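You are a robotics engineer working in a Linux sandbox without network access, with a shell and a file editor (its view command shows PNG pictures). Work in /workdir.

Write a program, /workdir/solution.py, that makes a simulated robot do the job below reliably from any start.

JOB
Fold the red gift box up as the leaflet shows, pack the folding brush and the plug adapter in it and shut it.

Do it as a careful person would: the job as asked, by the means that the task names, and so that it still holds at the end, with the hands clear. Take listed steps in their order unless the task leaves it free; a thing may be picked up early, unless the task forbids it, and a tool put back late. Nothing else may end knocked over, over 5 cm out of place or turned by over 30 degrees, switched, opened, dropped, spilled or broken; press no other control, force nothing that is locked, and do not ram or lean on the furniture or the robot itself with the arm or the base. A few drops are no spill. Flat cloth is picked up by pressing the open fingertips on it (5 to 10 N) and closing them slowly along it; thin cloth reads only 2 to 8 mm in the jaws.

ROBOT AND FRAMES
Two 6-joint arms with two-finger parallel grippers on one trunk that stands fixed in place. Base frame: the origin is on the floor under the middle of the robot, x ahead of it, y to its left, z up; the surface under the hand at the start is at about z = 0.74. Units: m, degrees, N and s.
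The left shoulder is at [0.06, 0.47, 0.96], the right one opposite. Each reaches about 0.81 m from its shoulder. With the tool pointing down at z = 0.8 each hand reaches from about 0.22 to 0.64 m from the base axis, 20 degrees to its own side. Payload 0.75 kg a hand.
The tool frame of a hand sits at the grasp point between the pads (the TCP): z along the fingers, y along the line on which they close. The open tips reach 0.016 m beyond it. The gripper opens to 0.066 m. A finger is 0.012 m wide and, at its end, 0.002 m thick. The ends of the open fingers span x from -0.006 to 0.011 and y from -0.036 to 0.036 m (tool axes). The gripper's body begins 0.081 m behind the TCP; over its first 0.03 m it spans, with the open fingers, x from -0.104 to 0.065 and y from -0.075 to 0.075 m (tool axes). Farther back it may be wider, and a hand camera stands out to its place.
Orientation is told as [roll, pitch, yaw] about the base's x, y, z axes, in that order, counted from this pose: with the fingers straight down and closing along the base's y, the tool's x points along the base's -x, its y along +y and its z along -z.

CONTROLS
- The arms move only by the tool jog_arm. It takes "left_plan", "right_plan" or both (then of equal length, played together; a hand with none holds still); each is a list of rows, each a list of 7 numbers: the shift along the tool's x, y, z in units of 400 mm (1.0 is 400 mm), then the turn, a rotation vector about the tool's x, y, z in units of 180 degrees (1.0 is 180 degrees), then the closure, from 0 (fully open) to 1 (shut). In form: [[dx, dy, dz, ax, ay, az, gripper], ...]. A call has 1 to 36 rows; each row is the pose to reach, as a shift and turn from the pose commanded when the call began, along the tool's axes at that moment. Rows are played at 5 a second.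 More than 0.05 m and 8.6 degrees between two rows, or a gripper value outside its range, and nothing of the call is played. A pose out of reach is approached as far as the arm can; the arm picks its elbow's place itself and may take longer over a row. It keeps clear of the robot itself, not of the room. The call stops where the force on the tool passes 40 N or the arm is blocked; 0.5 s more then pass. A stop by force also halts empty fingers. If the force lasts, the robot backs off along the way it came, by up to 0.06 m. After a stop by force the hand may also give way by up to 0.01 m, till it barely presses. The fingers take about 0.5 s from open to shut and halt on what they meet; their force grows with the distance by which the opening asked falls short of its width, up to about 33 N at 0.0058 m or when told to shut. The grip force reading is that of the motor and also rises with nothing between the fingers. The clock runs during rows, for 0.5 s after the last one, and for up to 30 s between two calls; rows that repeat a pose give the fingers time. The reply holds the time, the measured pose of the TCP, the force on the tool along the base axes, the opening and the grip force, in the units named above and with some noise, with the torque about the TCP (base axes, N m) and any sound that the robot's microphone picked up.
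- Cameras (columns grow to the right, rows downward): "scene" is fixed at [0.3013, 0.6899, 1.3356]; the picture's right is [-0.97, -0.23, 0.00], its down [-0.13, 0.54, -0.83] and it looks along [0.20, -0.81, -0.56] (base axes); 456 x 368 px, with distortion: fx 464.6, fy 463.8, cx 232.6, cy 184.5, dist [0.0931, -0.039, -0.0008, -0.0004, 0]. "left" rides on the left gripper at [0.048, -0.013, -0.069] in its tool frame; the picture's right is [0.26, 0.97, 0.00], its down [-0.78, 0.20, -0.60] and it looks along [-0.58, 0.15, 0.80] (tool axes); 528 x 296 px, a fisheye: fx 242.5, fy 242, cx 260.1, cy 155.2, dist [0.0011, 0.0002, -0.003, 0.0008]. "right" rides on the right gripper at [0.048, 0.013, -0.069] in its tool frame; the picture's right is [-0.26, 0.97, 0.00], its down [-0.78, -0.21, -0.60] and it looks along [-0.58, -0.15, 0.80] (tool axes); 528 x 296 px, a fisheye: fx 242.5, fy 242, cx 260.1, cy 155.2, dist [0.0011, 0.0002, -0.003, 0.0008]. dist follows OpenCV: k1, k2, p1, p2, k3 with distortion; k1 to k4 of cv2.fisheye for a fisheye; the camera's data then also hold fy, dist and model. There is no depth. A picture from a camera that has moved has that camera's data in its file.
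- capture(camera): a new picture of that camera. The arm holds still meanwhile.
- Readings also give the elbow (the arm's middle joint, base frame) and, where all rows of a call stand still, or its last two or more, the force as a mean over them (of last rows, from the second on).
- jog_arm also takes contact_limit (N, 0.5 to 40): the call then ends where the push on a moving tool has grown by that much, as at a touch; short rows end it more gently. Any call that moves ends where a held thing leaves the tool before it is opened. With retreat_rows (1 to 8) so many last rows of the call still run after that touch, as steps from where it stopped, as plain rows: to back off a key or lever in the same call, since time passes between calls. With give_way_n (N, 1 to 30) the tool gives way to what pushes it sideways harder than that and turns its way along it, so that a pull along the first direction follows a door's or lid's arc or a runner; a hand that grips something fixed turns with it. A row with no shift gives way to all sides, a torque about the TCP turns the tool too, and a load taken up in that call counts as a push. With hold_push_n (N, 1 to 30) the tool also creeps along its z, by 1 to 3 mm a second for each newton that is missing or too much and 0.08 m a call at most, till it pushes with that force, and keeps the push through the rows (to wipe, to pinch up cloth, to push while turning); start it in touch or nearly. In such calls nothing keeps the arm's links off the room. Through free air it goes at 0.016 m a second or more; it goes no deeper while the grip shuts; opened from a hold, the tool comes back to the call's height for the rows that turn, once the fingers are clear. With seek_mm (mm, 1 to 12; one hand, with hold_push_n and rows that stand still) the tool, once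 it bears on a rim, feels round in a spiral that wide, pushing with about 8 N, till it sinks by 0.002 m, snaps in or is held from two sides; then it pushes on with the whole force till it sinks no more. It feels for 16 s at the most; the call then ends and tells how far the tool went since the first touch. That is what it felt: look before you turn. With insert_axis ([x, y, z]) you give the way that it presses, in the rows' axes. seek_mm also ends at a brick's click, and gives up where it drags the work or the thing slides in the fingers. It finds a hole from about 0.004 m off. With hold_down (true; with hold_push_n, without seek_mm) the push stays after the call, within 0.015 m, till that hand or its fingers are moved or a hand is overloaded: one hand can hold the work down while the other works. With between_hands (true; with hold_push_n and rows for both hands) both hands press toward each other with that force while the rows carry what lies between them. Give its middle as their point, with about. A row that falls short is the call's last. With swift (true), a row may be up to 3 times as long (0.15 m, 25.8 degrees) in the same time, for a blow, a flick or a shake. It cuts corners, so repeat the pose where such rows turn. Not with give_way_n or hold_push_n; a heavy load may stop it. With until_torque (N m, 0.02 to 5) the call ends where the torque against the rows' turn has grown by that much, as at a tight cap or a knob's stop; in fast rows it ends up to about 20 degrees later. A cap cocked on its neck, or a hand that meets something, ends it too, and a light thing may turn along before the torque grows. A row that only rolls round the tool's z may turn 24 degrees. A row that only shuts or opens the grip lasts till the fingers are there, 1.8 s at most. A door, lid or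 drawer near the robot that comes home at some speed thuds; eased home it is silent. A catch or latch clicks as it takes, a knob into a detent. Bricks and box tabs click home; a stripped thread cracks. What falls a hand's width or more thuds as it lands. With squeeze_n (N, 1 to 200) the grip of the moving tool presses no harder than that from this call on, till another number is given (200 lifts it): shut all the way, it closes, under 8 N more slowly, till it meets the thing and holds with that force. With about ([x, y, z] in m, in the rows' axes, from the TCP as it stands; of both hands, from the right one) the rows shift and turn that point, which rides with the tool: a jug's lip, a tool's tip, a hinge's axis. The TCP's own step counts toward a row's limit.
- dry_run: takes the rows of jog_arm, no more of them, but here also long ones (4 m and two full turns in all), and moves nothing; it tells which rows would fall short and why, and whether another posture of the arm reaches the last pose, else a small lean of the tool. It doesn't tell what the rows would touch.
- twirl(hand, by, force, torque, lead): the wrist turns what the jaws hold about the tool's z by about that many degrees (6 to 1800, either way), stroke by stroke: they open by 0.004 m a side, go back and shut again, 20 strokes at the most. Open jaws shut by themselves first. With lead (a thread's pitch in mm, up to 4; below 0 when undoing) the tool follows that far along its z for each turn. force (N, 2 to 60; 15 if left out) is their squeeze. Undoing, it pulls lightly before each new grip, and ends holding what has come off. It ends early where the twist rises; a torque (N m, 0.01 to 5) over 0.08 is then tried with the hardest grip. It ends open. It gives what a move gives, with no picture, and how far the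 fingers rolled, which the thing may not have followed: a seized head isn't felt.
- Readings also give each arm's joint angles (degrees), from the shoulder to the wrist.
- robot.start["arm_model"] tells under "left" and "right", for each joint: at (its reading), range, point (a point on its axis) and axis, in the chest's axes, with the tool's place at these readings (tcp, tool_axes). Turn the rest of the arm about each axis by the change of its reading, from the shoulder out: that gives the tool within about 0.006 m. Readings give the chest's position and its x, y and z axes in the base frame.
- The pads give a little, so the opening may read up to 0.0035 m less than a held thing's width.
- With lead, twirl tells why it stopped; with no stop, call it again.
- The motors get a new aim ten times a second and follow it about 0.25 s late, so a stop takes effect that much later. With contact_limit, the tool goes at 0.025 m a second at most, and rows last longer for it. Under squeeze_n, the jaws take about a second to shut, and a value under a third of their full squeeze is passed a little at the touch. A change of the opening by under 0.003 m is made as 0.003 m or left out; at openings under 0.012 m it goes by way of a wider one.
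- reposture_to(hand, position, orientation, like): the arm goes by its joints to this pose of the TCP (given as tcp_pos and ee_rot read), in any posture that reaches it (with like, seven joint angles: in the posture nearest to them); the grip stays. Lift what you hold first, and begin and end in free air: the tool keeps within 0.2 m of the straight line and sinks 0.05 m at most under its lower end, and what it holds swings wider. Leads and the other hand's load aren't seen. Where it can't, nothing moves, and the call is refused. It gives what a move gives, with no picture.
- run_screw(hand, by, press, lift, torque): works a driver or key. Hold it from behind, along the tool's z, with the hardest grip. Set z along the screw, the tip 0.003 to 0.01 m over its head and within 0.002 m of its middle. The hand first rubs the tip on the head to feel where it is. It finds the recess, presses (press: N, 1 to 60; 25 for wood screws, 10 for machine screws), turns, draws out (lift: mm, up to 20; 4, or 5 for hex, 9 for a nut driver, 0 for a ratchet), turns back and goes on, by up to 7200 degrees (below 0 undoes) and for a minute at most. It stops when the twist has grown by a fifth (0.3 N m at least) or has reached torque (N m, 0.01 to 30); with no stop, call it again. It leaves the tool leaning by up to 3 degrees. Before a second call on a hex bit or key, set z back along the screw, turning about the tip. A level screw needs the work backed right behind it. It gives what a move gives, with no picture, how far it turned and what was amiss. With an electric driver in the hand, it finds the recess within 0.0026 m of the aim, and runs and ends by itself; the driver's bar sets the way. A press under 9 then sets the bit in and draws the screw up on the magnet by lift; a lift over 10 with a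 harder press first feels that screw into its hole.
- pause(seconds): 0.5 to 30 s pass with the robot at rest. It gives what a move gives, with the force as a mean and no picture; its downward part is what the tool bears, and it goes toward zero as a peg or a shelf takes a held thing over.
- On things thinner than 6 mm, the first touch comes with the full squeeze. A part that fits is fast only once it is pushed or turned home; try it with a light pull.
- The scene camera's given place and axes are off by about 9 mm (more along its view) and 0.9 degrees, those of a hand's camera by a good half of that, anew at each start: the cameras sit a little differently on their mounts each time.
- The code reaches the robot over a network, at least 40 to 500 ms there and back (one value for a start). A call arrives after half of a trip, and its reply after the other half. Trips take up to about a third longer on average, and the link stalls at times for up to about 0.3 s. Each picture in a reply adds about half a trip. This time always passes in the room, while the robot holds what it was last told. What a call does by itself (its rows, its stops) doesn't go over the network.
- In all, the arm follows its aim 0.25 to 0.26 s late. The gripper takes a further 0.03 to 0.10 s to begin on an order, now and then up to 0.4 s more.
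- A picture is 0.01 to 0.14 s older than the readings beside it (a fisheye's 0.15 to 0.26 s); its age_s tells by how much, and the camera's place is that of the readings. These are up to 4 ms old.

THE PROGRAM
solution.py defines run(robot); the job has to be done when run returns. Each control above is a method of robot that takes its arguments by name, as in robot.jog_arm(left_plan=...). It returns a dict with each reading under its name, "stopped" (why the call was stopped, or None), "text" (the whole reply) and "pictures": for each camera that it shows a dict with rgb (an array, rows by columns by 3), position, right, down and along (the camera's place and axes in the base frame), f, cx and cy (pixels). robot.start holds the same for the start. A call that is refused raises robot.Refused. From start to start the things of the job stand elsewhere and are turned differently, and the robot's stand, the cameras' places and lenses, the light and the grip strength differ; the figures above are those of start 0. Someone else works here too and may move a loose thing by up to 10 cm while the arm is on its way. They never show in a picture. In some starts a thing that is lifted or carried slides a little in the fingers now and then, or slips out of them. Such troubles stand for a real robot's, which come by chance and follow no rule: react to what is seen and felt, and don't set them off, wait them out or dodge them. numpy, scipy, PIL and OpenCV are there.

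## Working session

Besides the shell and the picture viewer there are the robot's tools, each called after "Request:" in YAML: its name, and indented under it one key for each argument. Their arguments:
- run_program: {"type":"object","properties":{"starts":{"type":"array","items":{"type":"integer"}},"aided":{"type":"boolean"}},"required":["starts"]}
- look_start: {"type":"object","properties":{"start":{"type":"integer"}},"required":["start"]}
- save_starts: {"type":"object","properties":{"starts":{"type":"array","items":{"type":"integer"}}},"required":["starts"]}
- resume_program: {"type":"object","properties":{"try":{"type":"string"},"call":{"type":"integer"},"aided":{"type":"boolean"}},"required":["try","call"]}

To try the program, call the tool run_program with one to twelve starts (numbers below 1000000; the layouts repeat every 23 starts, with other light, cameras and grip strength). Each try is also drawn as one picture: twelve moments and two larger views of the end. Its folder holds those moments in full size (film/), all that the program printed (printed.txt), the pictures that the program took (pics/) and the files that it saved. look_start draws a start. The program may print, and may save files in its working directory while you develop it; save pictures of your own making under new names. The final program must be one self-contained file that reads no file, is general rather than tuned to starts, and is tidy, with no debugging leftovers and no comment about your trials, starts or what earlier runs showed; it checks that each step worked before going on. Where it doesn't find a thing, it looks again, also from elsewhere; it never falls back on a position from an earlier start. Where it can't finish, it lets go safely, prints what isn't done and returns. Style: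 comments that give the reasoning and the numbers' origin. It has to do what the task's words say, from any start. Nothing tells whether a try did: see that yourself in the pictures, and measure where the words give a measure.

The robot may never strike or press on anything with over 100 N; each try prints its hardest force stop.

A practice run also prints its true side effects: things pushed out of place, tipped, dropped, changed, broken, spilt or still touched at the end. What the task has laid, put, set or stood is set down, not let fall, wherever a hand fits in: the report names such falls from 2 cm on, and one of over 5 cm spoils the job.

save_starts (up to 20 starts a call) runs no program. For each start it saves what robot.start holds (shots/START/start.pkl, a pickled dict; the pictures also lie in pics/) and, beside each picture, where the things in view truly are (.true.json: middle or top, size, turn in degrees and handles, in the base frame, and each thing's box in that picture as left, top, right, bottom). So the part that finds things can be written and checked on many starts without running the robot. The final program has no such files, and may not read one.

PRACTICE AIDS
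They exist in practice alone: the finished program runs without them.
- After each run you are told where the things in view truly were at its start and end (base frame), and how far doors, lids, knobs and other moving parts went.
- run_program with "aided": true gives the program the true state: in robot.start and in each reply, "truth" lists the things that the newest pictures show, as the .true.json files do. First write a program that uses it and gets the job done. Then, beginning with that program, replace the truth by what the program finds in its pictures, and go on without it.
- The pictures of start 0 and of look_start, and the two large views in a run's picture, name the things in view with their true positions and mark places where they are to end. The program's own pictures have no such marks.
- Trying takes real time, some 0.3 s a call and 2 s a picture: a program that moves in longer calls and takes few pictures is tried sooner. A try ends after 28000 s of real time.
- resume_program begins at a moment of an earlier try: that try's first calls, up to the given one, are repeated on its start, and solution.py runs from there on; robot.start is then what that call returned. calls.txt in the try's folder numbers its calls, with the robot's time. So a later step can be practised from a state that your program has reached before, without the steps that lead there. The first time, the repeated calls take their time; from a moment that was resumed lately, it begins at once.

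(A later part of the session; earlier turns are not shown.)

Request:
run_program:
  starts: [854652,41,64,87,500,501,502,503,504,505]
  aided: true

```text
start 854652: the program ran to its end; ended at 1641 s after 843 calls; force stops 0; side effects: none; picture: runs/143_start854652/film.png
truly, at the start (base frame, m): red gift box middle [0.351, -0.144, 0.741], turned 21.0 degrees; folding brush middle [0.553, 0.026, 0.75], turned 32.0 degrees; red gift box inside top [0.35, -0.142, 0.743], turned 21.0 degrees; plug adapter middle [0.57, -0.083, 0.751], turned -131.0 degrees; red gift box right lid wing middle [0.383, 0.071, 0.741], turned to 0.0 degrees (shut 90.0, open 0.0); red gift box lid flap middle [0.253, 0.109, 0.741], turned to -0.0 degrees (shut 90.0, open 0.0); red gift box lid middle [0.284, 0.029, 0.741], turned to -0.0 degrees (shut 90.0, open 0.0); short finger middle [0.465, 0.145, 0.76], turned -90.0 degrees; long finger middle [0.465, 0.195, 0.766], turned -90.0 degrees; red gift box inner wall middle [0.408, -0.291, 0.741], turned to -0.0 degrees (shut 90.0, open 0.0); red gift box right back ear middle [0.429, -0.014, 0.741], turned to 0.0 degrees (shut 90.0, open 0.0); long finger middle [0.515, 0.145, 0.766], turned -90.0 degrees; red gift box back wall middle [0.316, -0.055, 0.741], turned to -0.0 degrees (shut 90.0, open 0.0); red gift box wall top middle [0.397, -0.262, 0.741], turned to -0.0 degrees (shut 90.0, open 0.0); short finger middle [0.515, 0.195, 0.76], turned -90.0 degrees; red gift box front wall middle [0.385, -0.232, 0.741], turned to -0.0 degrees (shut 90.0, open 0.0)
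truly, at the end (base frame, m): red gift box right lid wing middle [0.372, 0.101, 0.777], turned to 88.1 degrees (shut 90.0, open 0.0); red gift box right side middle [0.374, 0.105, 0.77], turned to 89.3 degrees (shut 90.0, open 0.0); red gift box left lid wing middle [0.372, -0.074, 0.777], turned to 88.1 degrees (shut 90.0, open 0.0); red gift box lid middle [0.369, 0.013, 0.798], turned to 90.1 degrees (shut 90.0, open 0.0); red gift box left side middle [0.374, -0.078, 0.77], turned to 89.3 degrees (shut 90.0, open 0.0); red gift box back wall middle [0.307, 0.013, 0.77], turned to 90.4 degrees (shut 90.0, open 0.0); red gift box wall top middle [0.437, 0.014, 0.799], turned to 81.6 degrees (shut 90.0, open 0.0); short finger middle [0.465, 0.145, 0.76], turned -90.0 degrees; red gift box inner wall middle [0.434, 0.014, 0.771], turned to 97.6 degrees (shut 90.0, open 0.0); long finger middle [0.465, 0.195, 0.766], turned -90.0 degrees; red gift box front wall middle [0.441, 0.014, 0.77], turned to 89.6 degrees (shut 90.0, open 0.0); long finger middle [0.515, 0.145, 0.766], turned -90.0 degrees; short finger middle [0.515, 0.195, 0.76], turned -90.0 degrees; long finger middle [0.565, 0.145, 0.766], turned -90.0 degrees; short finger middle [0.565, 0.195, 0.76], turned -90.0 degrees; diffuser bowl middle [0.565, 0.32, 0.796], turned -90.0 degrees
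truly, parts that move: red gift box right lid wing turns from 90 (shut) to 0 (open) degrees: 0 at the start, 0 to 122.2 on the way, 88.1 at the end; red gift box lid flap turns from 90 (shut) to 0 (open) degrees: -0 at the start, -4.6 to 134.5 on the way, 90.2 at the end; red gift box lid turns from 90 (shut) to 0 (open) degrees: -0 at the start, -1.4 to 90.1 on the way, 90.1 at the end; red gift box inner wall turns from 90 (shut) to 0 (open) degrees: -0 at the start, -0 to 108.4 on the way, 97.6 at the end; red gift box right back ear turns from 90 (shut) to 0 (open) degrees: 0 at the start, -19.8 to 149.6 on the way, 90 at the end; red gift box back wall turns from 90 (shut) to 0 (open) degrees: -0 at the start, -1.1 to 90.4 on the way, 90.4 at the end; red gift box wall top turns from 90 (shut) to 0 (open) degrees: -0 at the start, -0 to 98.3 on the way, 81.6 at the end; red gift box front wall turns from 90 (shut) to 0 (open) degrees: -0 at the start, -0 to 90.6 on the way, 89.6 at the end

start 41: the program ran to its end; ended at 1571 s after 853 calls; force stops 0; side effects: none; picture: runs/143_start41/film.png
truly, at the start (base frame, m): red gift box middle [0.351, -0.143, 0.741], turned 21.0 degrees; folding brush middle [0.553, 0.026, 0.75], turned 32.0 degrees; red gift box inside top [0.35, -0.142, 0.743], turned 21.0 degrees; plug adapter middle [0.57, -0.083, 0.751], turned -131.0 degrees; red gift box front wall middle [0.385, -0.232, 0.741], turned to -0.0 degrees (shut 90.0, open 0.0); red gift box wall top middle [0.397, -0.262, 0.741], turned to -0.0 degrees (shut 90.0, open 0.0); red gift box inner wall middle [0.408, -0.291, 0.741], turned to -0.0 degrees (shut 90.0, open 0.0); red gift box left front ear middle [0.272, -0.273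, 0.741], turned to -0.0 degrees (shut 90.0, open 0.0); red gift box right lid wing middle [0.383, 0.071, 0.741], turned to 0.0 degrees (shut 90.0, open 0.0); red gift box left side middle [0.239, -0.187, 0.741], turned to -0.0 degrees (shut 90.0, open 0.0); red gift box lid middle [0.284, 0.029, 0.741], turned to -0.0 degrees (shut 90.0, open 0.0); short finger middle [0.465, 0.145, 0.76], turned -90.0 degrees; red gift box lid flap middle [0.253, 0.109, 0.741], turned to -0.0 degrees (shut 90.0, open 0.0); red gift box right front ear middle [0.496, -0.186, 0.741], turned to -0.0 degrees (shut 90.0, open 0.0); long finger middle [0.465, 0.195, 0.766], turned -90.0 degrees; red gift box right back ear middle [0.429, -0.014, 0.741], turned to 0.0 degrees (shut 90.0, open 0.0)
truly, at the end (base frame, m): red gift box right back ear middle [0.328, 0.074, 0.77], turned to 89.5 degrees (shut 90.0, open 0.0); red gift box right lid wing middle [0.387, 0.099, 0.777], turned to 88.2 degrees (shut 90.0, open 0.0); red gift box right side middle [0.391, 0.103, 0.77], turned to 89.4 degrees (shut 90.0, open 0.0); red gift box left back ear middle [0.328, -0.051, 0.77], turned to 89.5 degrees (shut 90.0, open 0.0); red gift box lid middle [0.384, 0.011, 0.798], turned to 93.0 degrees (shut 90.0, open 0.0); red gift box left lid wing middle [0.387, -0.076, 0.776], turned to 88.2 degrees (shut 90.0, open 0.0); red gift box left side middle [0.391, -0.081, 0.77], turned to 89.5 degrees (shut 90.0, open 0.0); red gift box back wall middle [0.324, 0.011, 0.77], turned to 87.8 degrees (shut 90.0, open 0.0); red gift box wall top middle [0.455, 0.011, 0.799], turned to 80.6 degrees (shut 90.0, open 0.0); short finger middle [0.465, 0.145, 0.76], turned -90.0 degrees; long finger middle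 [0.465, 0.195, 0.766], turned -90.0 degrees; red gift box inner wall middle [0.451, 0.011, 0.772], turned to 98.6 degrees (shut 90.0, open 0.0); red gift box front wall middle [0.458, 0.011, 0.77], turned to 89.6 degrees (shut 90.0, open 0.0); long finger middle [0.515, 0.145, 0.766], turned -90.0 degrees; short finger middle [0.515, 0.195, 0.76], turned -90.0 degrees; long finger middle [0.565, 0.145, 0.766], turned -90.0 degrees
truly, parts that move: red gift box front wall turns from 90 (shut) to 0 (open) degrees: -0 at the start, -0 to 90.5 on the way, 89.6 at the end; red gift box wall top turns from 90 (shut) to 0 (open) degrees: -0 at the start, -0 to 98.4 on the way, 80.6 at the end; red gift box inner wall turns from 90 (shut) to 0 (open) degrees: -0 at the start, -0 to 110.4 on the way, 98.6 at the end; red gift box left front ear turns from 90 (shut) to 0 (open) degrees: -0 at the start, -31 to 150 on the way, 89.6 at the end; red gift box right lid wing turns from 90 (shut) to 0 (open) degrees: 0 at the start, 0 to 123 on the way, 88.2 at the end; red gift box left side turns from 90 (shut) to 0 (open) degrees: -0 at the start, -0 to 149.4 on the way, 89.5 at the end; red gift box lid turns from 90 (shut) to 0 (open) degrees: -0 at the start, -1.5 to 93 on the way, 93 at the end; red gift box lid flap turns from 90 (shut) to 0 (open) degrees: -0 at the start, -4.6 to 131.8 on the way, 86.8 at the end

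start 64: the program ran to its end; ended at 1714 s after 839 calls; force stops 0; side effects: none; picture: runs/143_start64/film.png
truly, at the start (base frame, m): red gift box middle [0.351, -0.143, 0.741], turned 21.0 degrees; folding brush middle [0.553, 0.026, 0.75], turned 32.0 degrees; red gift box inside top [0.35, -0.142, 0.743], turned 21.0 degrees; plug adapter middle [0.57, -0.083, 0.751], turned -131.0 degrees; red gift box right lid wing middle [0.383, 0.071, 0.741], turned to 0.0 degrees (shut 90.0, open 0.0); red gift box lid middle [0.284, 0.029, 0.741], turned to -0.0 degrees (shut 90.0, open 0.0); short finger middle [0.465, 0.145, 0.76], turned -90.0 degrees; red gift box right back ear middle [0.429, -0.014, 0.741], turned to 0.0 degrees (shut 90.0, open 0.0); red gift box lid flap middle [0.253, 0.109, 0.741], turned to -0.0 degrees (shut 90.0, open 0.0); red gift box back wall middle [0.316, -0.055, 0.741], turned to -0.0 degrees (shut 90.0, open 0.0); long finger middle [0.465, 0.195, 0.766], turned -90.0 degrees; red gift box front wall middle [0.385, -0.232, 0.741], turned to -0.0 degrees (shut 90.0, open 0.0); long finger middle [0.515, 0.145, 0.766], turned -90.0 degrees; red gift box wall top middle [0.397, -0.262, 0.741], turned to -0.0 degrees (shut 90.0, open 0.0); red gift box left front ear middle [0.272, -0.273, 0.741], turned to -0.0 degrees (shut 90.0, open 0.0); red gift box inner wall middle [0.408, -0.291, 0.741], turned to -0.0 degrees (shut 90.0, open 0.0)
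truly, at the end (base frame, m): red gift box right lid wing middle [0.387, 0.105, 0.775], turned to 88.2 degrees (shut 90.0, open 0.0); red gift box right side middle [0.39, 0.109, 0.77], turned to 89.5 degrees (shut 90.0, open 0.0); red gift box left lid wing middle [0.388, -0.07, 0.775], turned to 88.2 degrees (shut 90.0, open 0.0); red gift box lid middle [0.386, 0.017, 0.796], turned to 92.6 degrees (shut 90.0, open 0.0); red gift box left side middle [0.391, -0.074, 0.77], turned to 89.9 degrees (shut 90.0, open 0.0); red gift box back wall middle [0.324, 0.017, 0.77], turned to 89.6 degrees (shut 90.0, open 0.0); red gift box wall top middle [0.454, 0.018, 0.799], turned to 81.5 degrees (shut 90.0, open 0.0); short finger middle [0.465, 0.145, 0.76], turned -90.0 degrees; long finger middle [0.465, 0.195, 0.766], turned -90.0 degrees; red gift box inner wall middle [0.451, 0.018, 0.771], turned to 97.7 degrees (shut 90.0, open 0.0); red gift box front wall middle [0.458, 0.018, 0.77], turned to 89.6 degrees (shut 90.0, open 0.0); long finger middle [0.515, 0.145, 0.766], turned -90.0 degrees; short finger middle [0.515, 0.195, 0.76], turned -90.0 degrees; long finger middle [0.565, 0.145, 0.766], turned -90.0 degrees; short finger middle [0.565, 0.195, 0.76], turned -90.0 degrees; diffuser bowl middle [0.565, 0.32, 0.796], turned -90.0 degrees
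truly, parts that move: red gift box right lid wing turns from 90 (shut) to 0 (open) degrees: 0 at the start, 0 to 143.2 on the way, 88.2 at the end; red gift box lid turns from 90 (shut) to 0 (open) degrees: -0 at the start, -1.7 to 92.6 on the way, 92.6 at the end; red gift box right back ear turns from 90 (shut) to 0 (open) degrees: 0 at the start, -18.7 to 150.2 on the way, 89.8 at the end; red gift box lid flap turns from 90 (shut) to 0 (open) degrees: -0 at the start, -5.3 to 128.4 on the way, 87.5 at the end; red gift box back wall turns from 90 (shut) to 0 (open) degrees: -0 at the start, -2.6 to 90.4 on the way, 89.6 at the end; red gift box front wall turns from 90 (shut) to 0 (open) degrees: -0 at the start, -0 to 90.7 on the way, 89.6 at the end; red gift box wall top turns from 90 (shut) to 0 (open) degrees: -0 at the start, -0 to 98.4 on the way, 81.5 at the end; red gift box left front ear turns from 90 (shut) to 0 (open) degrees: -0 at the start, -34 to 149.8 on the way, 89.6 at the end

start 87: the program ran to its end; ended at 1409 s after 785 calls; force stops 0; side effects: none; picture: runs/143_start87/film.png
truly, at the start (base frame, m): red gift box middle [0.351, -0.143, 0.741], turned 21.0 degrees; folding brush middle [0.553, 0.026, 0.75], turned 32.0 degrees; red gift box inside top [0.35, -0.142, 0.743], turned 21.0 degrees; plug adapter middle [0.57, -0.083, 0.751], turned -131.0 degrees; red gift box front wall middle [0.385, -0.232, 0.741], turned to -0.0 degrees (shut 90.0, open 0.0); red gift box wall top middle [0.397, -0.262, 0.741], turned to -0.0 degrees (shut 90.0, open 0.0); red gift box inner wall middle [0.408, -0.291, 0.741], turned to -0.0 degrees (shut 90.0, open 0.0); red gift box left front ear middle [0.272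, -0.273, 0.741], turned to -0.0 degrees (shut 90.0, open 0.0); red gift box left side middle [0.239, -0.187, 0.741], turned to -0.0 degrees (shut 90.0, open 0.0); red gift box right front ear middle [0.496, -0.186, 0.741], turned to -0.0 degrees (shut 90.0, open 0.0); red gift box right side middle [0.463, -0.1, 0.741], turned to -0.0 degrees (shut 90.0, open 0.0); red gift box right lid wing middle [0.383, 0.071, 0.741], turned to 0.0 degrees (shut 90.0, open 0.0); red gift box back wall middle [0.316, -0.055, 0.741], turned to -0.0 degrees (shut 90.0, open 0.0); red gift box lid middle [0.284, 0.029, 0.741], turned to -0.0 degrees (shut 90.0, open 0.0); red gift box right back ear middle [0.429, -0.014, 0.741], turned to 0.0 degrees (shut 90.0, open 0.0); red gift box left back ear middle [0.205, -0.1, 0.741], turned to 0.0 degrees (shut 90.0, open 0.0)
truly, at the end (base frame, m): red gift box right lid wing middle [0.396, 0.099, 0.777], turned to 88.2 degrees (shut 90.0, open 0.0); red gift box right side middle [0.399, 0.103, 0.77], turned to 89.6 degrees (shut 90.0, open 0.0); red gift box left lid wing middle [0.395, -0.076, 0.777], turned to 88.2 degrees (shut 90.0, open 0.0); red gift box lid middle [0.393, 0.012, 0.798], turned to 90.8 degrees (shut 90.0, open 0.0); red gift box left side middle [0.397, -0.08, 0.77], turned to 89.9 degrees (shut 90.0, open 0.0); red gift box back wall middle [0.331, 0.012, 0.77], turned to 89.7 degrees (shut 90.0, open 0.0); red gift box wall top middle [0.461, 0.011, 0.799], turned to 80.8 degrees (shut 90.0, open 0.0); short finger middle [0.465, 0.145, 0.76], turned -90.0 degrees; long finger middle [0.465, 0.195, 0.766], turned -90.0 degrees; red gift box inner wall middle [0.458, 0.011, 0.771], turned to 98.4 degrees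 (shut 90.0, open 0.0); red gift box front wall middle [0.465, 0.011, 0.77], turned to 89.6 degrees (shut 90.0, open 0.0); long finger middle [0.515, 0.145, 0.766], turned -90.0 degrees; short finger middle [0.515, 0.195, 0.76], turned -90.0 degrees; long finger middle [0.565, 0.145, 0.766], turned -90.0 degrees; short finger middle [0.565, 0.195, 0.76], turned -90.0 degrees; diffuser bowl middle [0.565, 0.32, 0.796], turned -90.0 degrees
truly, parts that move: red gift box front wall turns from 90 (shut) to 0 (open) degrees: -0 at the start, -0 to 90.6 on the way, 89.6 at the end; red gift box wall top turns from 90 (shut) to 0 (open) degrees: -0 at the start, -0 to 98.4 on the way, 80.8 at the end; red gift box inner wall turns from 90 (shut) to 0 (open) degrees: -0 at the start, -0 to 109.9 on the way, 98.4 at the end; red gift box left front ear turns from 90 (shut) to 0 (open) degrees: -0 at the start, -32 to 150.4 on the way, 89.6 at the end; red gift box left side turns from 90 (shut) to 0 (open) degrees: -0 at the start, -0 to 149.6 on the way, 89.9 at the end; red gift box right front ear turns from 90 (shut) to 0 (open) degrees: -0 at the start, -20.4 to 150.3 on the way, 89.6 at the end; red gift box right side turns from 90 (shut) to 0 (open) degrees: -0 at the start, -0 to 145.5 on the way, 89.6 at the end; red gift box right lid wing turns from 90 (shut) to 0 (open) degrees: 0 at the start, 0 to 122.7 on the way, 88.2 at the end

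start 500: the program ran to its end; ended at 1467 s after 806 calls; force stops 0; side effects: none; picture: runs/143_start500/film.png
truly, at the start (base frame, m): red gift box middle [0.411, 0.047, 0.741], turned 20.0 degrees; folding brush middle [0.616, 0.161, 0.75], turned 63.0 degrees; red gift box inside top [0.411, 0.048, 0.743], turned 20.0 degrees; plug adapter middle [0.621, -0.147, 0.751], turned -102.0 degrees; red gift box back wall middle [0.379, 0.136, 0.741], turned to -0.0 degrees (shut 90.0, open 0.0); red gift box lid middle [0.348, 0.221, 0.741], turned to -0.0 degrees (shut 90.0, open 0.0); red gift box right lid wing middle [0.448, 0.261, 0.741], turned to 0.0 degrees (shut 90.0, open 0.0); red gift box right back ear middle [0.492, 0.175, 0.741], turned to 0.0 degrees (shut 90.0, open 0.0); red gift box left lid wing middle [0.245, 0.187, 0.741], turned to 0.0 degrees (shut 90.0, open 0.0); red gift box left back ear middle [0.267, 0.093, 0.741], turned to 0.0 degrees (shut 90.0, open 0.0); red gift box lid flap middle [0.319, 0.301, 0.741], turned to -0.0 degrees (shut 90.0, open 0.0); short finger middle [0.515, 0.295, 0.76], turned -90.0 degrees; red gift box right side middle [0.524, 0.088, 0.741], turned to -0.0 degrees (shut 90.0, open 0.0); red gift box left side middle [0.298, 0.006, 0.741], turned to -0.0 degrees (shut 90.0, open 0.0); long finger middle [0.515, 0.345, 0.766], turned -90.0 degrees; long finger middle [0.565, 0.295, 0.766], turned -90.0 degrees
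truly, at the end (base frame, m): red gift box right back ear middle [0.343, 0.075, 0.77], turned to 89.5 degrees (shut 90.0, open 0.0); red gift box right lid wing middle [0.402, 0.101, 0.776], turned to 88.2 degrees (shut 90.0, open 0.0); red gift box left back ear middle [0.346, -0.05, 0.77], turned to 89.5 degrees (shut 90.0, open 0.0); red gift box right side middle [0.406, 0.106, 0.77], turned to 89.6 degrees (shut 90.0, open 0.0); red gift box left lid wing middle [0.405, -0.074, 0.776], turned to 88.2 degrees (shut 90.0, open 0.0); red gift box lid middle [0.401, 0.014, 0.797], turned to 93.7 degrees (shut 90.0, open 0.0); red gift box left side middle [0.41, -0.078, 0.77], turned to 89.6 degrees (shut 90.0, open 0.0); red gift box back wall middle [0.34, 0.013, 0.77], turned to 87.9 degrees (shut 90.0, open 0.0); red gift box wall top middle [0.472, 0.015, 0.799], turned to 80.9 degrees (shut 90.0, open 0.0); red gift box inner wall middle [0.468, 0.015, 0.771], turned to 98.3 degrees (shut 90.0, open 0.0); red gift box front wall middle [0.475, 0.015, 0.77], turned to 89.6 degrees (shut 90.0, open 0.0); short finger middle [0.515, 0.295, 0.76], turned -90.0 degrees; long finger middle [0.515, 0.345, 0.766], turned -90.0 degrees; long finger middle [0.565, 0.295, 0.766], turned -90.0 degrees; short finger middle [0.565, 0.345, 0.76], turned -90.0 degrees; long finger middle [0.615, 0.295, 0.766], turned -90.0 degrees
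truly, parts that move: red gift box back wall turns from 90 (shut) to 0 (open) degrees: -0 at the start, -1.1 to 90.4 on the way, 87.9 at the end; red gift box lid turns from 90 (shut) to 0 (open) degrees: -0 at the start, -2.2 to 93.7 on the way, 93.7 at the end; red gift box right lid wing turns from 90 (shut) to 0 (open) degrees: 0 at the start, 0 to 124.1 on the way, 88.2 at the end; red gift box right back ear turns from 90 (shut) to 0 (open) degrees: 0 at the start, -42.1 to 148.9 on the way, 89.5 at the end; red gift box left lid wing turns from 90 (shut) to 0 (open) degrees: 0 at the start, 0 to 143.2 on the way, 88.2 at the end; red gift box left back ear turns from 90 (shut) to 0 (open) degrees: 0 at the start, -34.2 to 149.8 on the way, 89.5 at the end; red gift box lid flap turns from 90 (shut) to 0 (open) degrees: -0 at the start, -5.3 to 134.9 on the way, 86.2 at the end; red gift box right side turns from 90 (shut) to 0 (open) degrees: -0 at the start, -0 to 152.5 on the way, 89.6 at the end

start 501: the program ran to its end; ended at 1449 s after 819 calls; force stops 0; side effects: none; picture: runs/143_start501/film.png
truly, at the start (base frame, m): red gift box middle [0.351, -0.143, 0.741], turned 21.0 degrees; folding brush middle [0.553, 0.026, 0.75], turned 32.0 degrees; red gift box inside top [0.35, -0.142, 0.743], turned 21.0 degrees; plug adapter middle [0.57, -0.083, 0.751], turned -131.0 degrees; red gift box right lid wing middle [0.383, 0.071, 0.741], turned to 0.0 degrees (shut 90.0, open 0.0); red gift box lid middle [0.284, 0.029, 0.741], turned to -0.0 degrees (shut 90.0, open 0.0); red gift box right back ear middle [0.429, -0.014, 0.741], turned to 0.0 degrees (shut 90.0, open 0.0); red gift box back wall middle [0.316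, -0.055, 0.741], turned to -0.0 degrees (shut 90.0, open 0.0); short finger middle [0.465, 0.145, 0.76], turned -90.0 degrees; red gift box lid flap middle [0.253, 0.109, 0.741], turned to -0.0 degrees (shut 90.0, open 0.0); long finger middle [0.465, 0.195, 0.766], turned -90.0 degrees; long finger middle [0.515, 0.145, 0.766], turned -90.0 degrees; red gift box left lid wing middle [0.182, -0.007, 0.741], turned to 0.0 degrees (shut 90.0, open 0.0); red gift box right side middle [0.463, -0.1, 0.741], turned to -0.0 degrees (shut 90.0, open 0.0); short finger middle [0.515, 0.195, 0.76], turned -90.0 degrees; long finger middle [0.565, 0.145, 0.766], turned -90.0 degrees
truly, at the end (base frame, m): red gift box right lid wing middle [0.398, 0.102, 0.776], turned to 88.1 degrees (shut 90.0, open 0.0); red gift box left lid wing middle [0.398, -0.073, 0.776], turned to 88.2 degrees (shut 90.0, open 0.0); red gift box right side middle [0.4, 0.106, 0.77], turned to 89.3 degrees (shut 90.0, open 0.0); red gift box left side middle [0.4, -0.077, 0.77], turned to 89.9 degrees (shut 90.0, open 0.0); red gift box lid middle [0.395, 0.015, 0.797], turned to 91.0 degrees (shut 90.0, open 0.0); red gift box back wall middle [0.334, 0.015, 0.77], turned to 90.0 degrees (shut 90.0, open 0.0); red gift box wall top middle [0.464, 0.014, 0.799], turned to 81.1 degrees (shut 90.0, open 0.0); short finger middle [0.465, 0.145, 0.76], turned -90.0 degrees; long finger middle [0.465, 0.195, 0.766], turned -90.0 degrees; red gift box inner wall middle [0.46, 0.014, 0.771], turned to 98.1 degrees (shut 90.0, open 0.0); red gift box front wall middle [0.467, 0.014, 0.77], turned to 89.6 degrees (shut 90.0, open 0.0); long finger middle [0.515, 0.145, 0.766], turned -90.0 degrees; short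 finger middle [0.515, 0.195, 0.76], turned -90.0 degrees; long finger middle [0.565, 0.145, 0.766], turned -90.0 degrees; short finger middle [0.565, 0.195, 0.76], turned -90.0 degrees; diffuser bowl middle [0.565, 0.32, 0.796], turned -90.0 degrees
truly, parts that move: red gift box right lid wing turns from 90 (shut) to 0 (open) degrees: 0 at the start, 0 to 124 on the way, 88.1 at the end; red gift box lid turns from 90 (shut) to 0 (open) degrees: -0 at the start, -1.6 to 91 on the way, 91 at the end; red gift box right back ear turns from 90 (shut) to 0 (open) degrees: 0 at the start, -18.7 to 148 on the way, 89.6 at the end; red gift box back wall turns from 90 (shut) to 0 (open) degrees: -0 at the start, -1.1 to 90.4 on the way, 90 at the end; red gift box lid flap turns from 90 (shut) to 0 (open) degrees: -0 at the start, -4.7 to 130.3 on the way, 89.2 at the end; red gift box left lid wing turns from 90 (shut) to 0 (open) degrees: 0 at the start, 0 to 124.8 on the way, 88.2 at the end; red gift box right side turns from 90 (shut) to 0 (open) degrees: -0 at the start, -0 to 144.8 on the way, 89.3 at the end; red gift box left back ear turns from 90 (shut) to 0 (open) degrees: 0 at the start, -32.9 to 149.7 on the way, 89.6 at the end

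start 502: the program ran to its end; ended at 1551 s after 854 calls; force stops 0; side effects: none; picture: runs/143_start502/film.png
truly, at the start (base frame, m): red gift box middle [0.427, -0.163, 0.741], turned 29.0 degrees; folding brush middle [0.594, 0.051, 0.75], turned 10.0 degrees; red gift box inside top [0.427, -0.162, 0.743], turned 29.0 degrees; plug adapter middle [0.693, -0.238, 0.751], turned 168.0 degrees; red gift box left front ear middle [0.367, -0.302, 0.741], turned to -0.0 degrees (shut 90.0, open 0.0); red gift box front wall middle [0.473, -0.247, 0.741], turned to -0.0 degrees (shut 90.0, open 0.0); red gift box wall top middle [0.489, -0.275, 0.741], turned to -0.0 degrees (shut 90.0, open 0.0); red gift box inner wall middle [0.504, -0.302, 0.741], turned to -0.0 degrees (shut 90.0, open 0.0); lamp lens middle [0.487, 0.635, 0.753], turned -90.0 degrees; small roller middle [0.487, 0.759, 0.771], turned -90.0 degrees; red gift box left side middle [0.322, -0.221, 0.741], turned to -0.0 degrees (shut 90.0, open 0.0); heat dial middle [0.487, 0.696, 0.748], turned -50.0 degrees; medium roller middle [0.559, 0.634, 0.771], turned -90.0 degrees; small roller middle [0.559, 0.696, 0.771], turned -90.0 degrees; red gift box right front ear middle [0.577, -0.187, 0.741], turned to -0.0 degrees (shut 90.0, open 0.0); medium roller middle [0.559, 0.759, 0.771], turned -90.0 degrees
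truly, at the end (base frame, m): red gift box left lid wing middle [0.376, -0.034, 0.777], turned to 88.2 degrees (shut 90.0, open 0.0); red gift box left side middle [0.38, -0.039, 0.77], turned to 89.6 degrees (shut 90.0, open 0.0); red gift box left back ear middle [0.322, 0.0, 0.77], turned to 89.5 degrees (shut 90.0, open 0.0); red gift box right lid wing middle [0.405, 0.139, 0.777], turned to 88.1 degrees (shut 90.0, open 0.0); red gift box lid middle [0.388, 0.053, 0.798], turned to 92.9 degrees (shut 90.0, open 0.0); red gift box back wall middle [0.328, 0.062, 0.77], turned to 87.8 degrees (shut 90.0, open 0.0); red gift box right side middle [0.41, 0.142, 0.77], turned to 89.4 degrees (shut 90.0, open 0.0); red gift box wall top middle [0.458, 0.041, 0.799], turned to 80.9 degrees (shut 90.0, open 0.0); red gift box inner wall middle [0.454, 0.042, 0.771], turned to 98.3 degrees (shut 90.0, open 0.0); red gift box front wall middle [0.461, 0.04, 0.77], turned to 89.6 degrees (shut 90.0, open 0.0); short finger middle [0.515, 0.195, 0.76], turned -90.0 degrees; long finger middle [0.515, 0.245, 0.766], turned -90.0 degrees; long finger middle [0.565, 0.195, 0.766], turned -90.0 degrees; short finger middle [0.565, 0.245, 0.76], turned -90.0 degrees; long finger middle [0.615, 0.195, 0.766], turned -90.0 degrees; short finger middle [0.615, 0.245, 0.76], turned -90.0 degrees
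truly, parts that move: red gift box left front ear turns from 90 (shut) to 0 (open) degrees: -0 at the start, -37.6 to 150.7 on the way, 89.6 at the end; red gift box front wall turns from 90 (shut) to 0 (open) degrees: -0 at the start, -0 to 90.6 on the way, 89.6 at the end; red gift box wall top turns from 90 (shut) to 0 (open) degrees: -0 at the start, -0 to 98.5 on the way, 80.9 at the end; red gift box inner wall turns from 90 (shut) to 0 (open) degrees: -0 at the start, -0 to 110.1 on the way, 98.3 at the end; red gift box left side turns from 90 (shut) to 0 (open) degrees: -0 at the start, -0 to 151 on the way, 89.6 at the end; red gift box right front ear turns from 90 (shut) to 0 (open) degrees: -0 at the start, -36.3 to 149.8 on the way, 89.6 at the end; red gift box left back ear turns from 90 (shut) to 0 (open) degrees: 0 at the start, -37.9 to 149.4 on the way, 89.5 at the end; red gift box back wall turns from 90 (shut) to 0 (open) degrees: -0 at the start, -2.2 to 90.4 on the way, 87.8 at the end

start 503: the program ran to its end; ended at 1630 s after 796 calls; force stops 0; side effects: none; picture: runs/143_start503/film.png
truly, at the start (base frame, m): red gift box middle [0.329, 0.0, 0.741], turned -11.0 degrees; folding brush middle [0.588, 0.161, 0.75], turned 27.0 degrees; red gift box inside top [0.329, 0.002, 0.743], turned -11.0 degrees; plug adapter middle [0.564, -0.081, 0.751], turned -33.0 degrees; red gift box lid middle [0.364, 0.182, 0.741], turned to -0.0 degrees (shut 90.0, open 0.0); red gift box lid flap middle [0.381, 0.266, 0.741], turned to -0.0 degrees (shut 90.0, open 0.0); red gift box left lid wing middle [0.259, 0.206, 0.741], turned to 0.0 degrees (shut 90.0, open 0.0); red gift box right lid wing middle [0.471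, 0.164, 0.741], turned to 0.0 degrees (shut 90.0, open 0.0); red gift box back wall middle [0.347, 0.094, 0.741], turned to -0.0 degrees (shut 90.0, open 0.0); short finger middle [0.515, 0.295, 0.76], turned -90.0 degrees; red gift box left back ear middle [0.229, 0.114, 0.741], turned to 0.0 degrees (shut 90.0, open 0.0); long finger middle [0.515, 0.345, 0.766], turned -90.0 degrees; red gift box right back ear middle [0.464, 0.068, 0.741], turned to 0.0 degrees (shut 90.0, open 0.0); long finger middle [0.565, 0.295, 0.766], turned -90.0 degrees; short finger middle [0.565, 0.345, 0.76], turned -90.0 degrees; long finger middle [0.615, 0.295, 0.766], turned -90.0 degrees
truly, at the end (base frame, m): red gift box left lid wing middle [0.376, -0.035, 0.777], turned to 88.1 degrees (shut 90.0, open 0.0); red gift box left side middle [0.377, -0.039, 0.77], turned to 89.4 degrees (shut 90.0, open 0.0); red gift box right lid wing middle [0.409, 0.138, 0.777], turned to 88.1 degrees (shut 90.0, open 0.0); red gift box lid middle [0.39, 0.052, 0.798], turned to 90.2 degrees (shut 90.0, open 0.0); red gift box back wall middle [0.329, 0.064, 0.77], turned to 90.0 degrees (shut 90.0, open 0.0); red gift box right side middle [0.412, 0.141, 0.77], turned to 89.2 degrees (shut 90.0, open 0.0); red gift box wall top middle [0.457, 0.039, 0.799], turned to 81.8 degrees (shut 90.0, open 0.0); red gift box inner wall middle [0.453, 0.04, 0.771], turned to 97.4 degrees (shut 90.0, open 0.0); red gift box front wall middle [0.46, 0.038, 0.77], turned to 89.6 degrees (shut 90.0, open 0.0); short finger middle [0.515, 0.295, 0.76], turned -90.0 degrees; long finger middle [0.515, 0.345, 0.766], turned -90.0 degrees; long finger middle [0.565, 0.295, 0.766], turned -90.0 degrees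; short finger middle [0.565, 0.345, 0.76], turned -90.0 degrees; long finger middle [0.615, 0.295, 0.766], turned -90.0 degrees; short finger middle [0.615, 0.345, 0.76], turned -90.0 degrees
truly, parts that move: red gift box lid turns from 90 (shut) to 0 (open) degrees: -0 at the start, -1 to 90.2 on the way, 90.2 at the end; red gift box lid flap turns from 90 (shut) to 0 (open) degrees: -0 at the start, -5.4 to 133.2 on the way, 90 at the end; red gift box left lid wing turns from 90 (shut) to 0 (open) degrees: 0 at the start, 0 to 132.4 on the way, 88.1 at the end; red gift box right lid wing turns from 90 (shut) to 0 (open) degrees: 0 at the start, 0 to 133.5 on the way, 88.1 at the end; red gift box back wall turns from 90 (shut) to 0 (open) degrees: -0 at the start, -1.1 to 90.4 on the way, 90 at the end; red gift box left back ear turns from 90 (shut) to 0 (open) degrees: 0 at the start, -32.6 to 149 on the way, 89.6 at the end; red gift box right back ear turns from 90 (shut) to 0 (open) degrees: 0 at the start, -19.7 to 148.4 on the way, 89.6 at the end; red gift box left side turns from 90 (shut) to 0 (open) degrees: -0 at the start, -0 to 149.7 on the way, 89.4 at the end

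start 504: the program ran to its end; ended at 1447 s after 828 calls; force stops 0; side effects: none; picture: runs/143_start504/film.png
truly, at the start (base frame, m): red gift box middle [0.293, -0.144, 0.741], turned -26.0 degrees; folding brush middle [0.576, -0.116, 0.75], turned -120.0 degrees; red gift box inside top [0.294, -0.142, 0.743], turned -26.0 degrees; plug adapter middle [0.543, -0.233, 0.751], turned -168.0 degrees; red gift box left lid wing middle [0.278, 0.073, 0.741], turned to 0.0 degrees (shut 90.0, open 0.0); red gift box left back ear middle [0.226, -0.008, 0.741], turned to 0.0 degrees (shut 90.0, open 0.0); red gift box back wall middle [0.335, -0.058, 0.741], turned to -0.0 degrees (shut 90.0, open 0.0); red gift box lid middle [0.374, 0.023, 0.741], turned to -0.0 degrees (shut 90.0, open 0.0); red gift box right front ear middle [0.361, -0.279, 0.741], turned to -0.0 degrees (shut 90.0, open 0.0); red gift box left side middle [0.185, -0.091, 0.741], turned to -0.0 degrees (shut 90.0, open 0.0); red gift box lid flap middle [0.411, 0.1, 0.741], turned to -0.0 degrees (shut 90.0, open 0.0); red gift box inner wall middle [0.225, -0.286, 0.741], turned to -0.0 degrees (shut 90.0, open 0.0); red gift box wall top middle [0.238, -0.258, 0.741], turned to -0.0 degrees (shut 90.0, open 0.0); red gift box right lid wing middle [0.473, -0.021, 0.741], turned to 0.0 degrees (shut 90.0, open 0.0); red gift box right back ear middle [0.442, -0.112, 0.741], turned to 0.0 degrees (shut 90.0, open 0.0); red gift box front wall middle [0.252, -0.229, 0.741], turned to -0.0 degrees (shut 90.0, open 0.0)
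truly, at the end (base frame, m): red gift box left lid wing middle [0.366, -0.012, 0.777], turned to 88.1 degrees (shut 90.0, open 0.0); red gift box right lid wing middle [0.397, 0.161, 0.777], turned to 88.2 degrees (shut 90.0, open 0.0); red gift box left side middle [0.367, -0.016, 0.77], turned to 89.2 degrees (shut 90.0, open 0.0); red gift box lid middle [0.378, 0.075, 0.798], turned to 89.9 degrees (shut 90.0, open 0.0); red gift box back wall middle [0.318, 0.086, 0.77], turned to 90.2 degrees (shut 90.0, open 0.0); red gift box right side middle [0.399, 0.164, 0.77], turned to 89.9 degrees (shut 90.0, open 0.0); red gift box wall top middle [0.446, 0.063, 0.799], turned to 82.1 degrees (shut 90.0, open 0.0); short finger middle [0.465, 0.245, 0.76], turned -90.0 degrees; red gift box inner wall middle [0.442, 0.064, 0.771], turned to 97.1 degrees (shut 90.0, open 0.0); red gift box front wall middle [0.449, 0.062, 0.77], turned to 89.6 degrees (shut 90.0, open 0.0); long finger middle [0.465, 0.295, 0.766], turned -90.0 degrees; long finger middle [0.515, 0.245, 0.766], turned -90.0 degrees; short finger middle [0.515, 0.295, 0.76], turned -90.0 degrees; long finger middle [0.565, 0.245, 0.766], turned -90.0 degrees; short finger middle [0.565, 0.295, 0.76], turned -90.0 degrees; diffuser bowl middle [0.565, 0.42, 0.796], turned -90.0 degrees
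truly, parts that move: red gift box left lid wing turns from 90 (shut) to 0 (open) degrees: 0 at the start, 0 to 133.2 on the way, 88.1 at the end; red gift box left back ear turns from 90 (shut) to 0 (open) degrees: 0 at the start, -30 to 149.5 on the way, 89.8 at the end; red gift box back wall turns from 90 (shut) to 0 (open) degrees: -0 at the start, -2.2 to 90.4 on the way, 90.2 at the end; red gift box lid turns from 90 (shut) to 0 (open) degrees: -0 at the start, -3.3 to 89.9 on the way, 89.9 at the end; red gift box right front ear turns from 90 (shut) to 0 (open) degrees: -0 at the start, -35.5 to 149.2 on the way, 89.6 at the end; red gift box left side turns from 90 (shut) to 0 (open) degrees: -0 at the start, -0 to 149.1 on the way, 89.2 at the end; red gift box lid flap turns from 90 (shut) to 0 (open) degrees: -0 at the start, -5.6 to 124.8 on the way, 90.3 at the end; red gift box inner wall turns from 90 (shut) to 0 (open) degrees: -0 at the start, -0 to 104.1 on the way, 97.1 at the end

start 505: the program ran to its end; ended at 1520 s after 820 calls; force stops 0; side effects: none; picture: runs/143_start505/film.png
truly, at the start (base frame, m): red gift box middle [0.357, -0.088, 0.741], turned 37.0 degrees; folding brush middle [0.66, 0.151, 0.75], turned 73.0 degrees; red gift box inside top [0.356, -0.087, 0.743], turned 37.0 degrees; plug adapter middle [0.616, -0.172, 0.751], turned -158.0 degrees; red gift box front wall middle [0.415, -0.164, 0.741], turned to -0.0 degrees (shut 90.0, open 0.0); red gift box left front ear middle [0.318, -0.234, 0.741], turned to -0.0 degrees (shut 90.0, open 0.0); red gift box wall top middle [0.434, -0.189, 0.741], turned to -0.0 degrees (shut 90.0, open 0.0); red gift box inner wall middle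 [0.454, -0.214, 0.741], turned to -0.0 degrees (shut 90.0, open 0.0); red gift box left side middle [0.262, -0.161, 0.741], turned to 0.0 degrees (shut 90.0, open 0.0); lamp lens middle [0.487, 0.735, 0.753], turned -90.0 degrees; red gift box right front ear middle [0.509, -0.089, 0.741], turned to -0.0 degrees (shut 90.0, open 0.0); heat dial middle [0.487, 0.796, 0.748], turned -50.0 degrees; red gift box left back ear middle [0.206, -0.087, 0.741], turned to 0.0 degrees (shut 90.0, open 0.0); red gift box back wall middle [0.3, -0.012, 0.741], turned to -0.0 degrees (shut 90.0, open 0.0); air baffle middle [0.52, 0.635, 0.752], turned -90.0 degrees; medium roller middle [0.559, 0.734, 0.771], turned -90.0 degrees
truly, at the end (base frame, m): red gift box left lid wing middle [0.374, -0.041, 0.777], turned to 88.1 degrees (shut 90.0, open 0.0); red gift box right lid wing middle [0.408, 0.131, 0.777], turned to 88.2 degrees (shut 90.0, open 0.0); red gift box left side middle [0.375, -0.045, 0.77], turned to 89.2 degrees (shut 90.0, open 0.0); red gift box lid middle [0.388, 0.046, 0.798], turned to 90.3 degrees (shut 90.0, open 0.0); red gift box back wall middle [0.328, 0.058, 0.77], turned to 90.0 degrees (shut 90.0, open 0.0); red gift box right side middle [0.411, 0.135, 0.77], turned to 89.6 degrees (shut 90.0, open 0.0); red gift box wall top middle [0.455, 0.032, 0.799], turned to 81.5 degrees (shut 90.0, open 0.0); red gift box inner wall middle [0.452, 0.033, 0.771], turned to 97.7 degrees (shut 90.0, open 0.0); red gift box front wall middle [0.459, 0.032, 0.77], turned to 89.6 degrees (shut 90.0, open 0.0); short finger middle [0.515, 0.295, 0.76], turned -90.0 degrees; long finger middle [0.515, 0.345, 0.766], turned -90.0 degrees; long finger middle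 [0.565, 0.295, 0.766], turned -90.0 degrees; short finger middle [0.565, 0.345, 0.76], turned -90.0 degrees; long finger middle [0.615, 0.295, 0.766], turned -90.0 degrees; short finger middle [0.615, 0.345, 0.76], turned -90.0 degrees
truly, parts that move: red gift box front wall turns from 90 (shut) to 0 (open) degrees: -0 at the start, -0 to 90.5 on the way, 89.6 at the end; red gift box left front ear turns from 90 (shut) to 0 (open) degrees: -0 at the start, -28.5 to 149.7 on the way, 89.6 at the end; red gift box wall top turns from 90 (shut) to 0 (open) degrees: -0 at the start, -0.2 to 98.4 on the way, 81.5 at the end; red gift box inner wall turns from 90 (shut) to 0 (open) degrees: -0 at the start, -0 to 103.4 on the way, 97.7 at the end; red gift box left side turns from 90 (shut) to 0 (open) degrees: 0 at the start, 0 to 148.7 on the way, 89.2 at the end; red gift box right front ear turns from 90 (shut) to 0 (open) degrees: -0 at the start, -33.1 to 149 on the way, 89.6 at the end; red gift box left back ear turns from 90 (shut) to 0 (open) degrees: 0 at the start, -28.9 to 148.6 on the way, 89.6 at the end; red gift box back wall turns from 90 (shut) to 0 (open) degrees: -0 at the start, -1.2 to 90.4 on the way, 90 at the end
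```

```bash
cd /workdir && for d in runs/143_start*; do echo "## $d: $(grep -c Starting $d/dev.txt) restarts; $(grep Starting $d/dev.txt | cut -c24- | tr '\n' ' ')"; awk '/== 10/{f=1} /== 11/{f=0} f' $d/dev.txt | grep -c station; done; awk '/== 10/{f=1} /== 11/{f=0} f' runs/143_start854652/dev.txt | sed 's/  */ /g' | cut -c1-170
```

```text
## runs/143_start41: 0 restarts; 
2
## runs/143_start500: 0 restarts; 
1
## runs/143_start501: 0 restarts; 
1
## runs/143_start502: 1 restarts;  the plug adapter is not where it was. 
1
## runs/143_start503: 0 restarts; 
1
## runs/143_start504: 0 restarts; 
1
## runs/143_start505: 0 restarts; 
1
## runs/143_start64: 0 restarts; 
1
## runs/143_start854652: 0 restarts; 
1
## runs/143_start87: 0 restarts; 
1
== 10 tuck the wings and the flap in
762 glance r 0.002 0.8 1.1 -0.1 
763 r off -0,-0,-0 tips 0.5,-49.4,14.8 0.6,-77.5,14.8 F 1,1,2 gap 28.1 (284 -4 0.5) back=45 lid~13 flap=55 RW~70 LW=73
764 r off 0,-1,-1 tips 1.0,-60.4,13.5 1.0,-69.0,13.5 F -3,-5,1 gap 8.6 (284 -3 0.5) back=45 lid~13 flap=55 RW~70 LW=73
765 r off 0,-1,-1 tips 1.1,-60.4,13.5 1.0,-69.0,13.5 F -2,-5,1 gap 8.6 (284 -3 0.5) back=45 lid~13 flap=55 RW~70 LW=73
765 grip r off 0,-1,-1 tips 1.1,-60.4,13.5 1.0,-69.0,13.5 F -2,-5,1 gap 8.6 (284 -3 0.5) back=45 lid~13 flap=55 RW~70 LW=73
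766 r off -1,-0,-1 tips -0.0,-60.2,14.4 -0.0,-68.8,14.4 F -7,-7,1 gap 8.6 (368 -9 50.0) back=44 lid~13 flap=55 RW~70 LW~73
767 r off -1,-0,-0 tips -1.4,-52.0,14.6 -1.4,-79.4,14.7 F 1,0,-2 gap 27.4 (368 -9 50.1) back=44 lid~13 flap=55 RW~70 LW~73
768 r off 1,-1,1 tips 1.0,-52.5,73.8 0.9,-79.9,73.9 F 1,1,-3 gap 27.4 (368 -9 50.1) back=44 lid=13 flap=55 RW~70 LW~73
774 look 0.004 0.004 (368 -10 50.2) back=42 lid=16 flap=51 RW=70 LW=72 | err -0 -1 0.1 
774 shifted (368 -10 50.2) back=42 lid=16 flap=51 RW=70 LW=72 | err -0 -1 0.1 
777 glance r 0.000 1.6 1.3 -0.0 
778 r off 1,-1,0 tips -80.2,-1.5,15.2 -102.0,-1.5,15.2 F 1,0,2 gap 21.8 (368 -9 50.1) back=44 lid=13 flap=55 RW~70 LW=73
779 r off 1,-1,-1 tips -92.2,-1.7,13.9 -94.5,-1.7,13.9 F -6,-0,1 gap 2.3 (371 -6 50.3) back=44 lid=13 flap=55 RW~70 LW=73
779 grip r off 1,-1,-1 tips -92.2,-1.7,13.9 -94.5,-1.7,13.9 F -6,-0,1 gap 2.3 (371 -6 50.3) back=44 lid=13 flap=55 RW~70 LW=73
780 r off 0,-1,-1 tips -92.1,-0.7,14.4 -94.4,-0.7,14.4 F -6,0,1 gap 2.3 (371 12 89.6) back=43 lid=13 flap~55 RW~70 LW=73
781 r off 0,-1,-1 tips -83.6,-1.4,14.3 -104.7,-1.6,14.3 F 4,-3,-1 gap 21.1 (371 11 89.7) back=43 lid=13 flap~55 RW~70 LW=73
782 r off 1,-1,-1 tips -83.4,-1.7,72.2 -104.5,-2.0,72.2 F 0,0,-4 gap 21.1 (371 11 89.7) back=43 lid=13 flap~55 RW~70 LW=73
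786 look 0.006 0.006 (371 11 89.5) back=42 lid=15 flap=51 RW=70 LW=72 | err -0 -1 -0.1 RFE-4
786 shifted (371 11 89.5) back=42 lid=15 flap=51 RW=70 LW=72 | err -0 -1 -0.1 RFE-4
786 station L None
790 glance l 0.016 2.2 -0.7 0.3 
794 l off -1,-0,1 tips 106.5,148.4,146.6 44.1,168.2,154.7 F -1,1,-3 gap 66.0 (371 11 89.7) back=49 lid=13 flap=55 RW=70 LW=73
794 r off 0,1,0 tips -48.2,168.8,154.3 -110.6,148.8,146.1 F 0,1,-4 gap 66.0 (371 11 89.7) back=49 lid=13 flap=55 RW=70 LW=73
795 l off -1,0,1 tips 106.1,81.0,164.5 43.7,94.8,181.2 F 5,4,-0 gap 66.0 (371 12 89.7) back=71 lid=17 flap=55 RW=70 LW=73
795 r off 1,0,0 tips -47.6,94.9,180.3 -109.9,80.8,164.0 F -5,5,-0 gap 66.0 (371 12 89.7) back=71 lid=17 flap=55 RW=70 LW=73
796 l off 0,0,0 tips 107.5,38.1,158.9 45.1,45.9,178.8 F 4,5,-1 gap 66.0 (371 12 89.7) back=84 lid=21 flap=55 RW=70 LW=73
796 r off 1,0,0 tips -46.8,45.4,179.1 -109.2,37.4,159.0 F -5,5,-1 gap 66.0 (371 12 89.7) back=84 lid=21 flap=55 RW=70 LW=73
797 l off 3,-2,-1 tips 88.1,25.4,129.5 48.0,44.2,178.4 F 1,1,3 gap 66.0 (371 11 89.7) back=82 lid=23 flap=55 RW=93 LW=97
797 r off -1,-2,0 tips -50.0,43.3,178.3 -88.2,24.5,131.3 F 0,-1,3 gap 63.4 (371 11 89.7) back=82 lid=23 flap=55 RW=93 LW=97
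798 l off 1,-2,0 tips 86.2,-2.7,112.2 48.1,0.9,162.7 F 3,4,1 gap 63.4 (372 10 89.7) back~82 lid=33 flap=55 RW=95 LW=96
798 r off -1,-2,0 tips -49.1,0.5,162.5 -87.4,-3.1,112.1 F -5,6,2 gap 63.4 (372 10 89.7) back~82 lid=33 flap=55 RW=95 LW=96
799 l off 1,-1,0 tips 86.1,-22.5,87.9 48.1,-33.8,137.4 F 5,5,3 gap 63.4 (371 10 89.7) back~82 lid=50 flap=55 RW=94 LW=94
799 r off -1,-1,-0 tips -49.3,-34.2,136.4 -87.2,-23.0,87.4 F -5,6,2 gap 63.0 (371 10 89.7) back~82 lid=50 flap=55 RW=94 LW=94
800 l off 1,-2,1 tips 86.4,-29.9,74.0 48.7,-49.0,120.6 F 4,6,2 gap 63.0 (371 10 89.7) back~82 lid=58 flap=55 RW=94 LW=94
800 r off -2,-1,0 tips -49.6,-48.5,120.4 -87.6,-29.5,73.3 F -4,6,2 gap 63.4 (371 10 89.7) back~82 lid=58 flap=55 RW=94 LW=94
801 l off 1,-2,1 tips 91.0,-33.4,71.2 48.8,-54.4,113.0 F 4,5,2 gap 63.0 (371 10 89.6) back~82 lid=61 flap=55 RW=87 LW=87
801 r off -1,-3,-0 tips -49.4,-55.5,112.0 -92.1,-35.1,70.4 F -4,5,2 gap 63.0 (371 10 89.6) back~82 lid=61 flap=55 RW=87 LW=87
802 l off 0,-2,2 tips 107.5,-45.5,95.2 48.1,-55.2,113.9 F 4,5,1 gap 63.0 (370 10 89.5) back~82 lid=61 flap=55 RW=87 LW=87
802 r off -0,-1,2 tips -48.5,-55.3,113.6 -108.1,-46.5,95.2 F -6,8,0 gap 63.0 (370 10 89.5) back~82 lid=61 flap=55 RW=87 LW=87
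803 r off -1,1,-0 tips -49.0,-64.5,134.2 -108.7,-55.9,115.8 F -6,9,1 gap 63.0 (370 10 89.5) back~82 lid=61 flap=55 RW=87 LW=87
804 r off -1,-1,-1 tips -48.6,-65.8,183.0 -108.3,-56.9,164.8 F -0,-0,-3 gap 63.0 (370 10 89.6) back~82 lid=61 flap=55 RW=87 LW=87
805 r off 2,1,-0 tips -39.3,134.8,142.4 -39.3,88.6,180.9 F 7,-1,-2 gap 60.1 (370 10 89.6) back~82 lid=61 flap=55 RW=87 LW~87
807 r off 0,-0,-0 tips -10.1,79.1,77.6 -9.7,32.9,116.1 F -5,1,1 gap 60.1 (370 10 89.5) back=90 lid=61 flap=55 RW=87 LW=87
808 glance r 0.035 -2.9 -1.4 -0.0 err 0 -2 0.3 RFE-4
809 r off 2,2,2 tips -9.8,69.6,49.3 -9.2,23.2,87.5 F -6,3,2 gap 60.1 (370 10 89.6) back=90 lid=61 flap=55 RW=87 LW=87
810 l off 0,-1,1 tips 106.0,-52.7,116.9 46.4,-61.5,135.3 F 6,7,1 gap 63.0 (371 11 89.6) back=90 lid=60 flap=55 RW=87 LW=87
811 l off 0,-1,-0 tips 106.1,-51.9,165.6 46.5,-61.1,184.0 F 0,-1,-4 gap 63.0 (371 11 89.6) back=90 lid=59 flap=55 RW=87 LW=87
812 l off 2,-2,-0 tips 8.3,-15.6,189.3 8.7,-73.8,165.3 F 6,8,-1 gap 63.0 (372 11 89.7) back=90 lid=59 flap=55 RW=87 LW=87
814 l off 1,-1,0 tips 7.0,-13.7,139.8 7.1,-72.0,115.8 F -1,-1,2 gap 63.0 (372 11 89.8) back=90 lid=59 flap=55 RW=87 LW=87
815 l off 1,-3,2 tips 6.9,-8.0,125.4 7.5,-67.6,104.8 F -6,-9,-1 gap 63.0 (372 11 89.7) back=90 lid=60 flap=66 RW=87 LW=87
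816 l off 1,-1,3 tips 6.7,7.3,106.9 7.1,-55.2,96.3 F -5,-9,-1 gap 63.4 (372 11 89.6) back=90 lid=60 flap=93 RW=87 LW=87
817 l off 1,-3,3 tips 7.0,12.1,99.8 7.0,-45.0,93.2 F -5,-9,-1 gap 57.4 (372 12 89.8) back=90 lid=60 flap=112 RW=87 LW=87
818 l off 0,-2,2 tips 6.0,5.5,101.7 5.8,-36.3,92.0 F 6,4,2 gap 42.9 (371 12 89.9) back=89 lid=60 flap=129 RW=87 LW=87
819 l off -0,3,-1 tips 5.7,6.7,95.0 5.4,-34.1,82.9 F 6,4,2 gap 42.6 (371 12 89.9) back=89 lid=62 flap=132 RW=87 LW=87
820 l off -2,7,-2 tips 4.9,6.2,92.0 4.4,-32.9,76.3 F 6,5,3 gap 42.2 (372 11 89.9) back=90 lid=63 flap=134 RW=87 LW=87
821 l off -3,10,-2 tips 5.2,3.5,87.8 4.7,-35.4,71.5 F 6,7,5 gap 42.2 (372 10 89.5) back=90 lid=66 flap=134 RW=87 LW=87
822 r off 2,1,0 tips -10.8,72.1,44.5 -10.8,21.9,77.6 F -3,2,4 gap 60.1 (374 12 90.0) back=90 lid=70 flap=134 RW=87 LW=88
823 l off -1,1,-1 tips 3.5,-4.6,127.0 3.0,-62.5,103.8 F 0,-1,-4 gap 62.4 (374 13 90.0) back=90 lid=70 flap=101 RW=87 LW=88
824 l off -1,0,-1 tips 22.2,-17.9,159.6 21.9,-75.8,136.5 F -1,0,-3 gap 62.4 (375 13 90.0) back=90 lid=70 flap=101 RW=87 LW=88
825 r off 2,0,2 tips -11.2,72.3,38.3 -11.3,19.2,67.2 F -5,2,6 gap 60.4 (375 13 90.0) back=90 lid=82 flap=96 RW=88 LW=88
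826 r off 0,-0,-0 tips -13.3,93.8,81.4 -13.7,41.0,110.0 F 6,-2,-4 gap 60.1 (375 13 90.0) back=90 lid=82 flap=96 RW=88 LW=88
832 look 0.004 0.004 0.004 (374 12 90.0) back=91 lid=83 flap=98 RW=90 LW=90 | err -0 -1 -0.0 RFE-4
MARK s11 832 pics 147 wall 744 cpu 75 sim 1619
```

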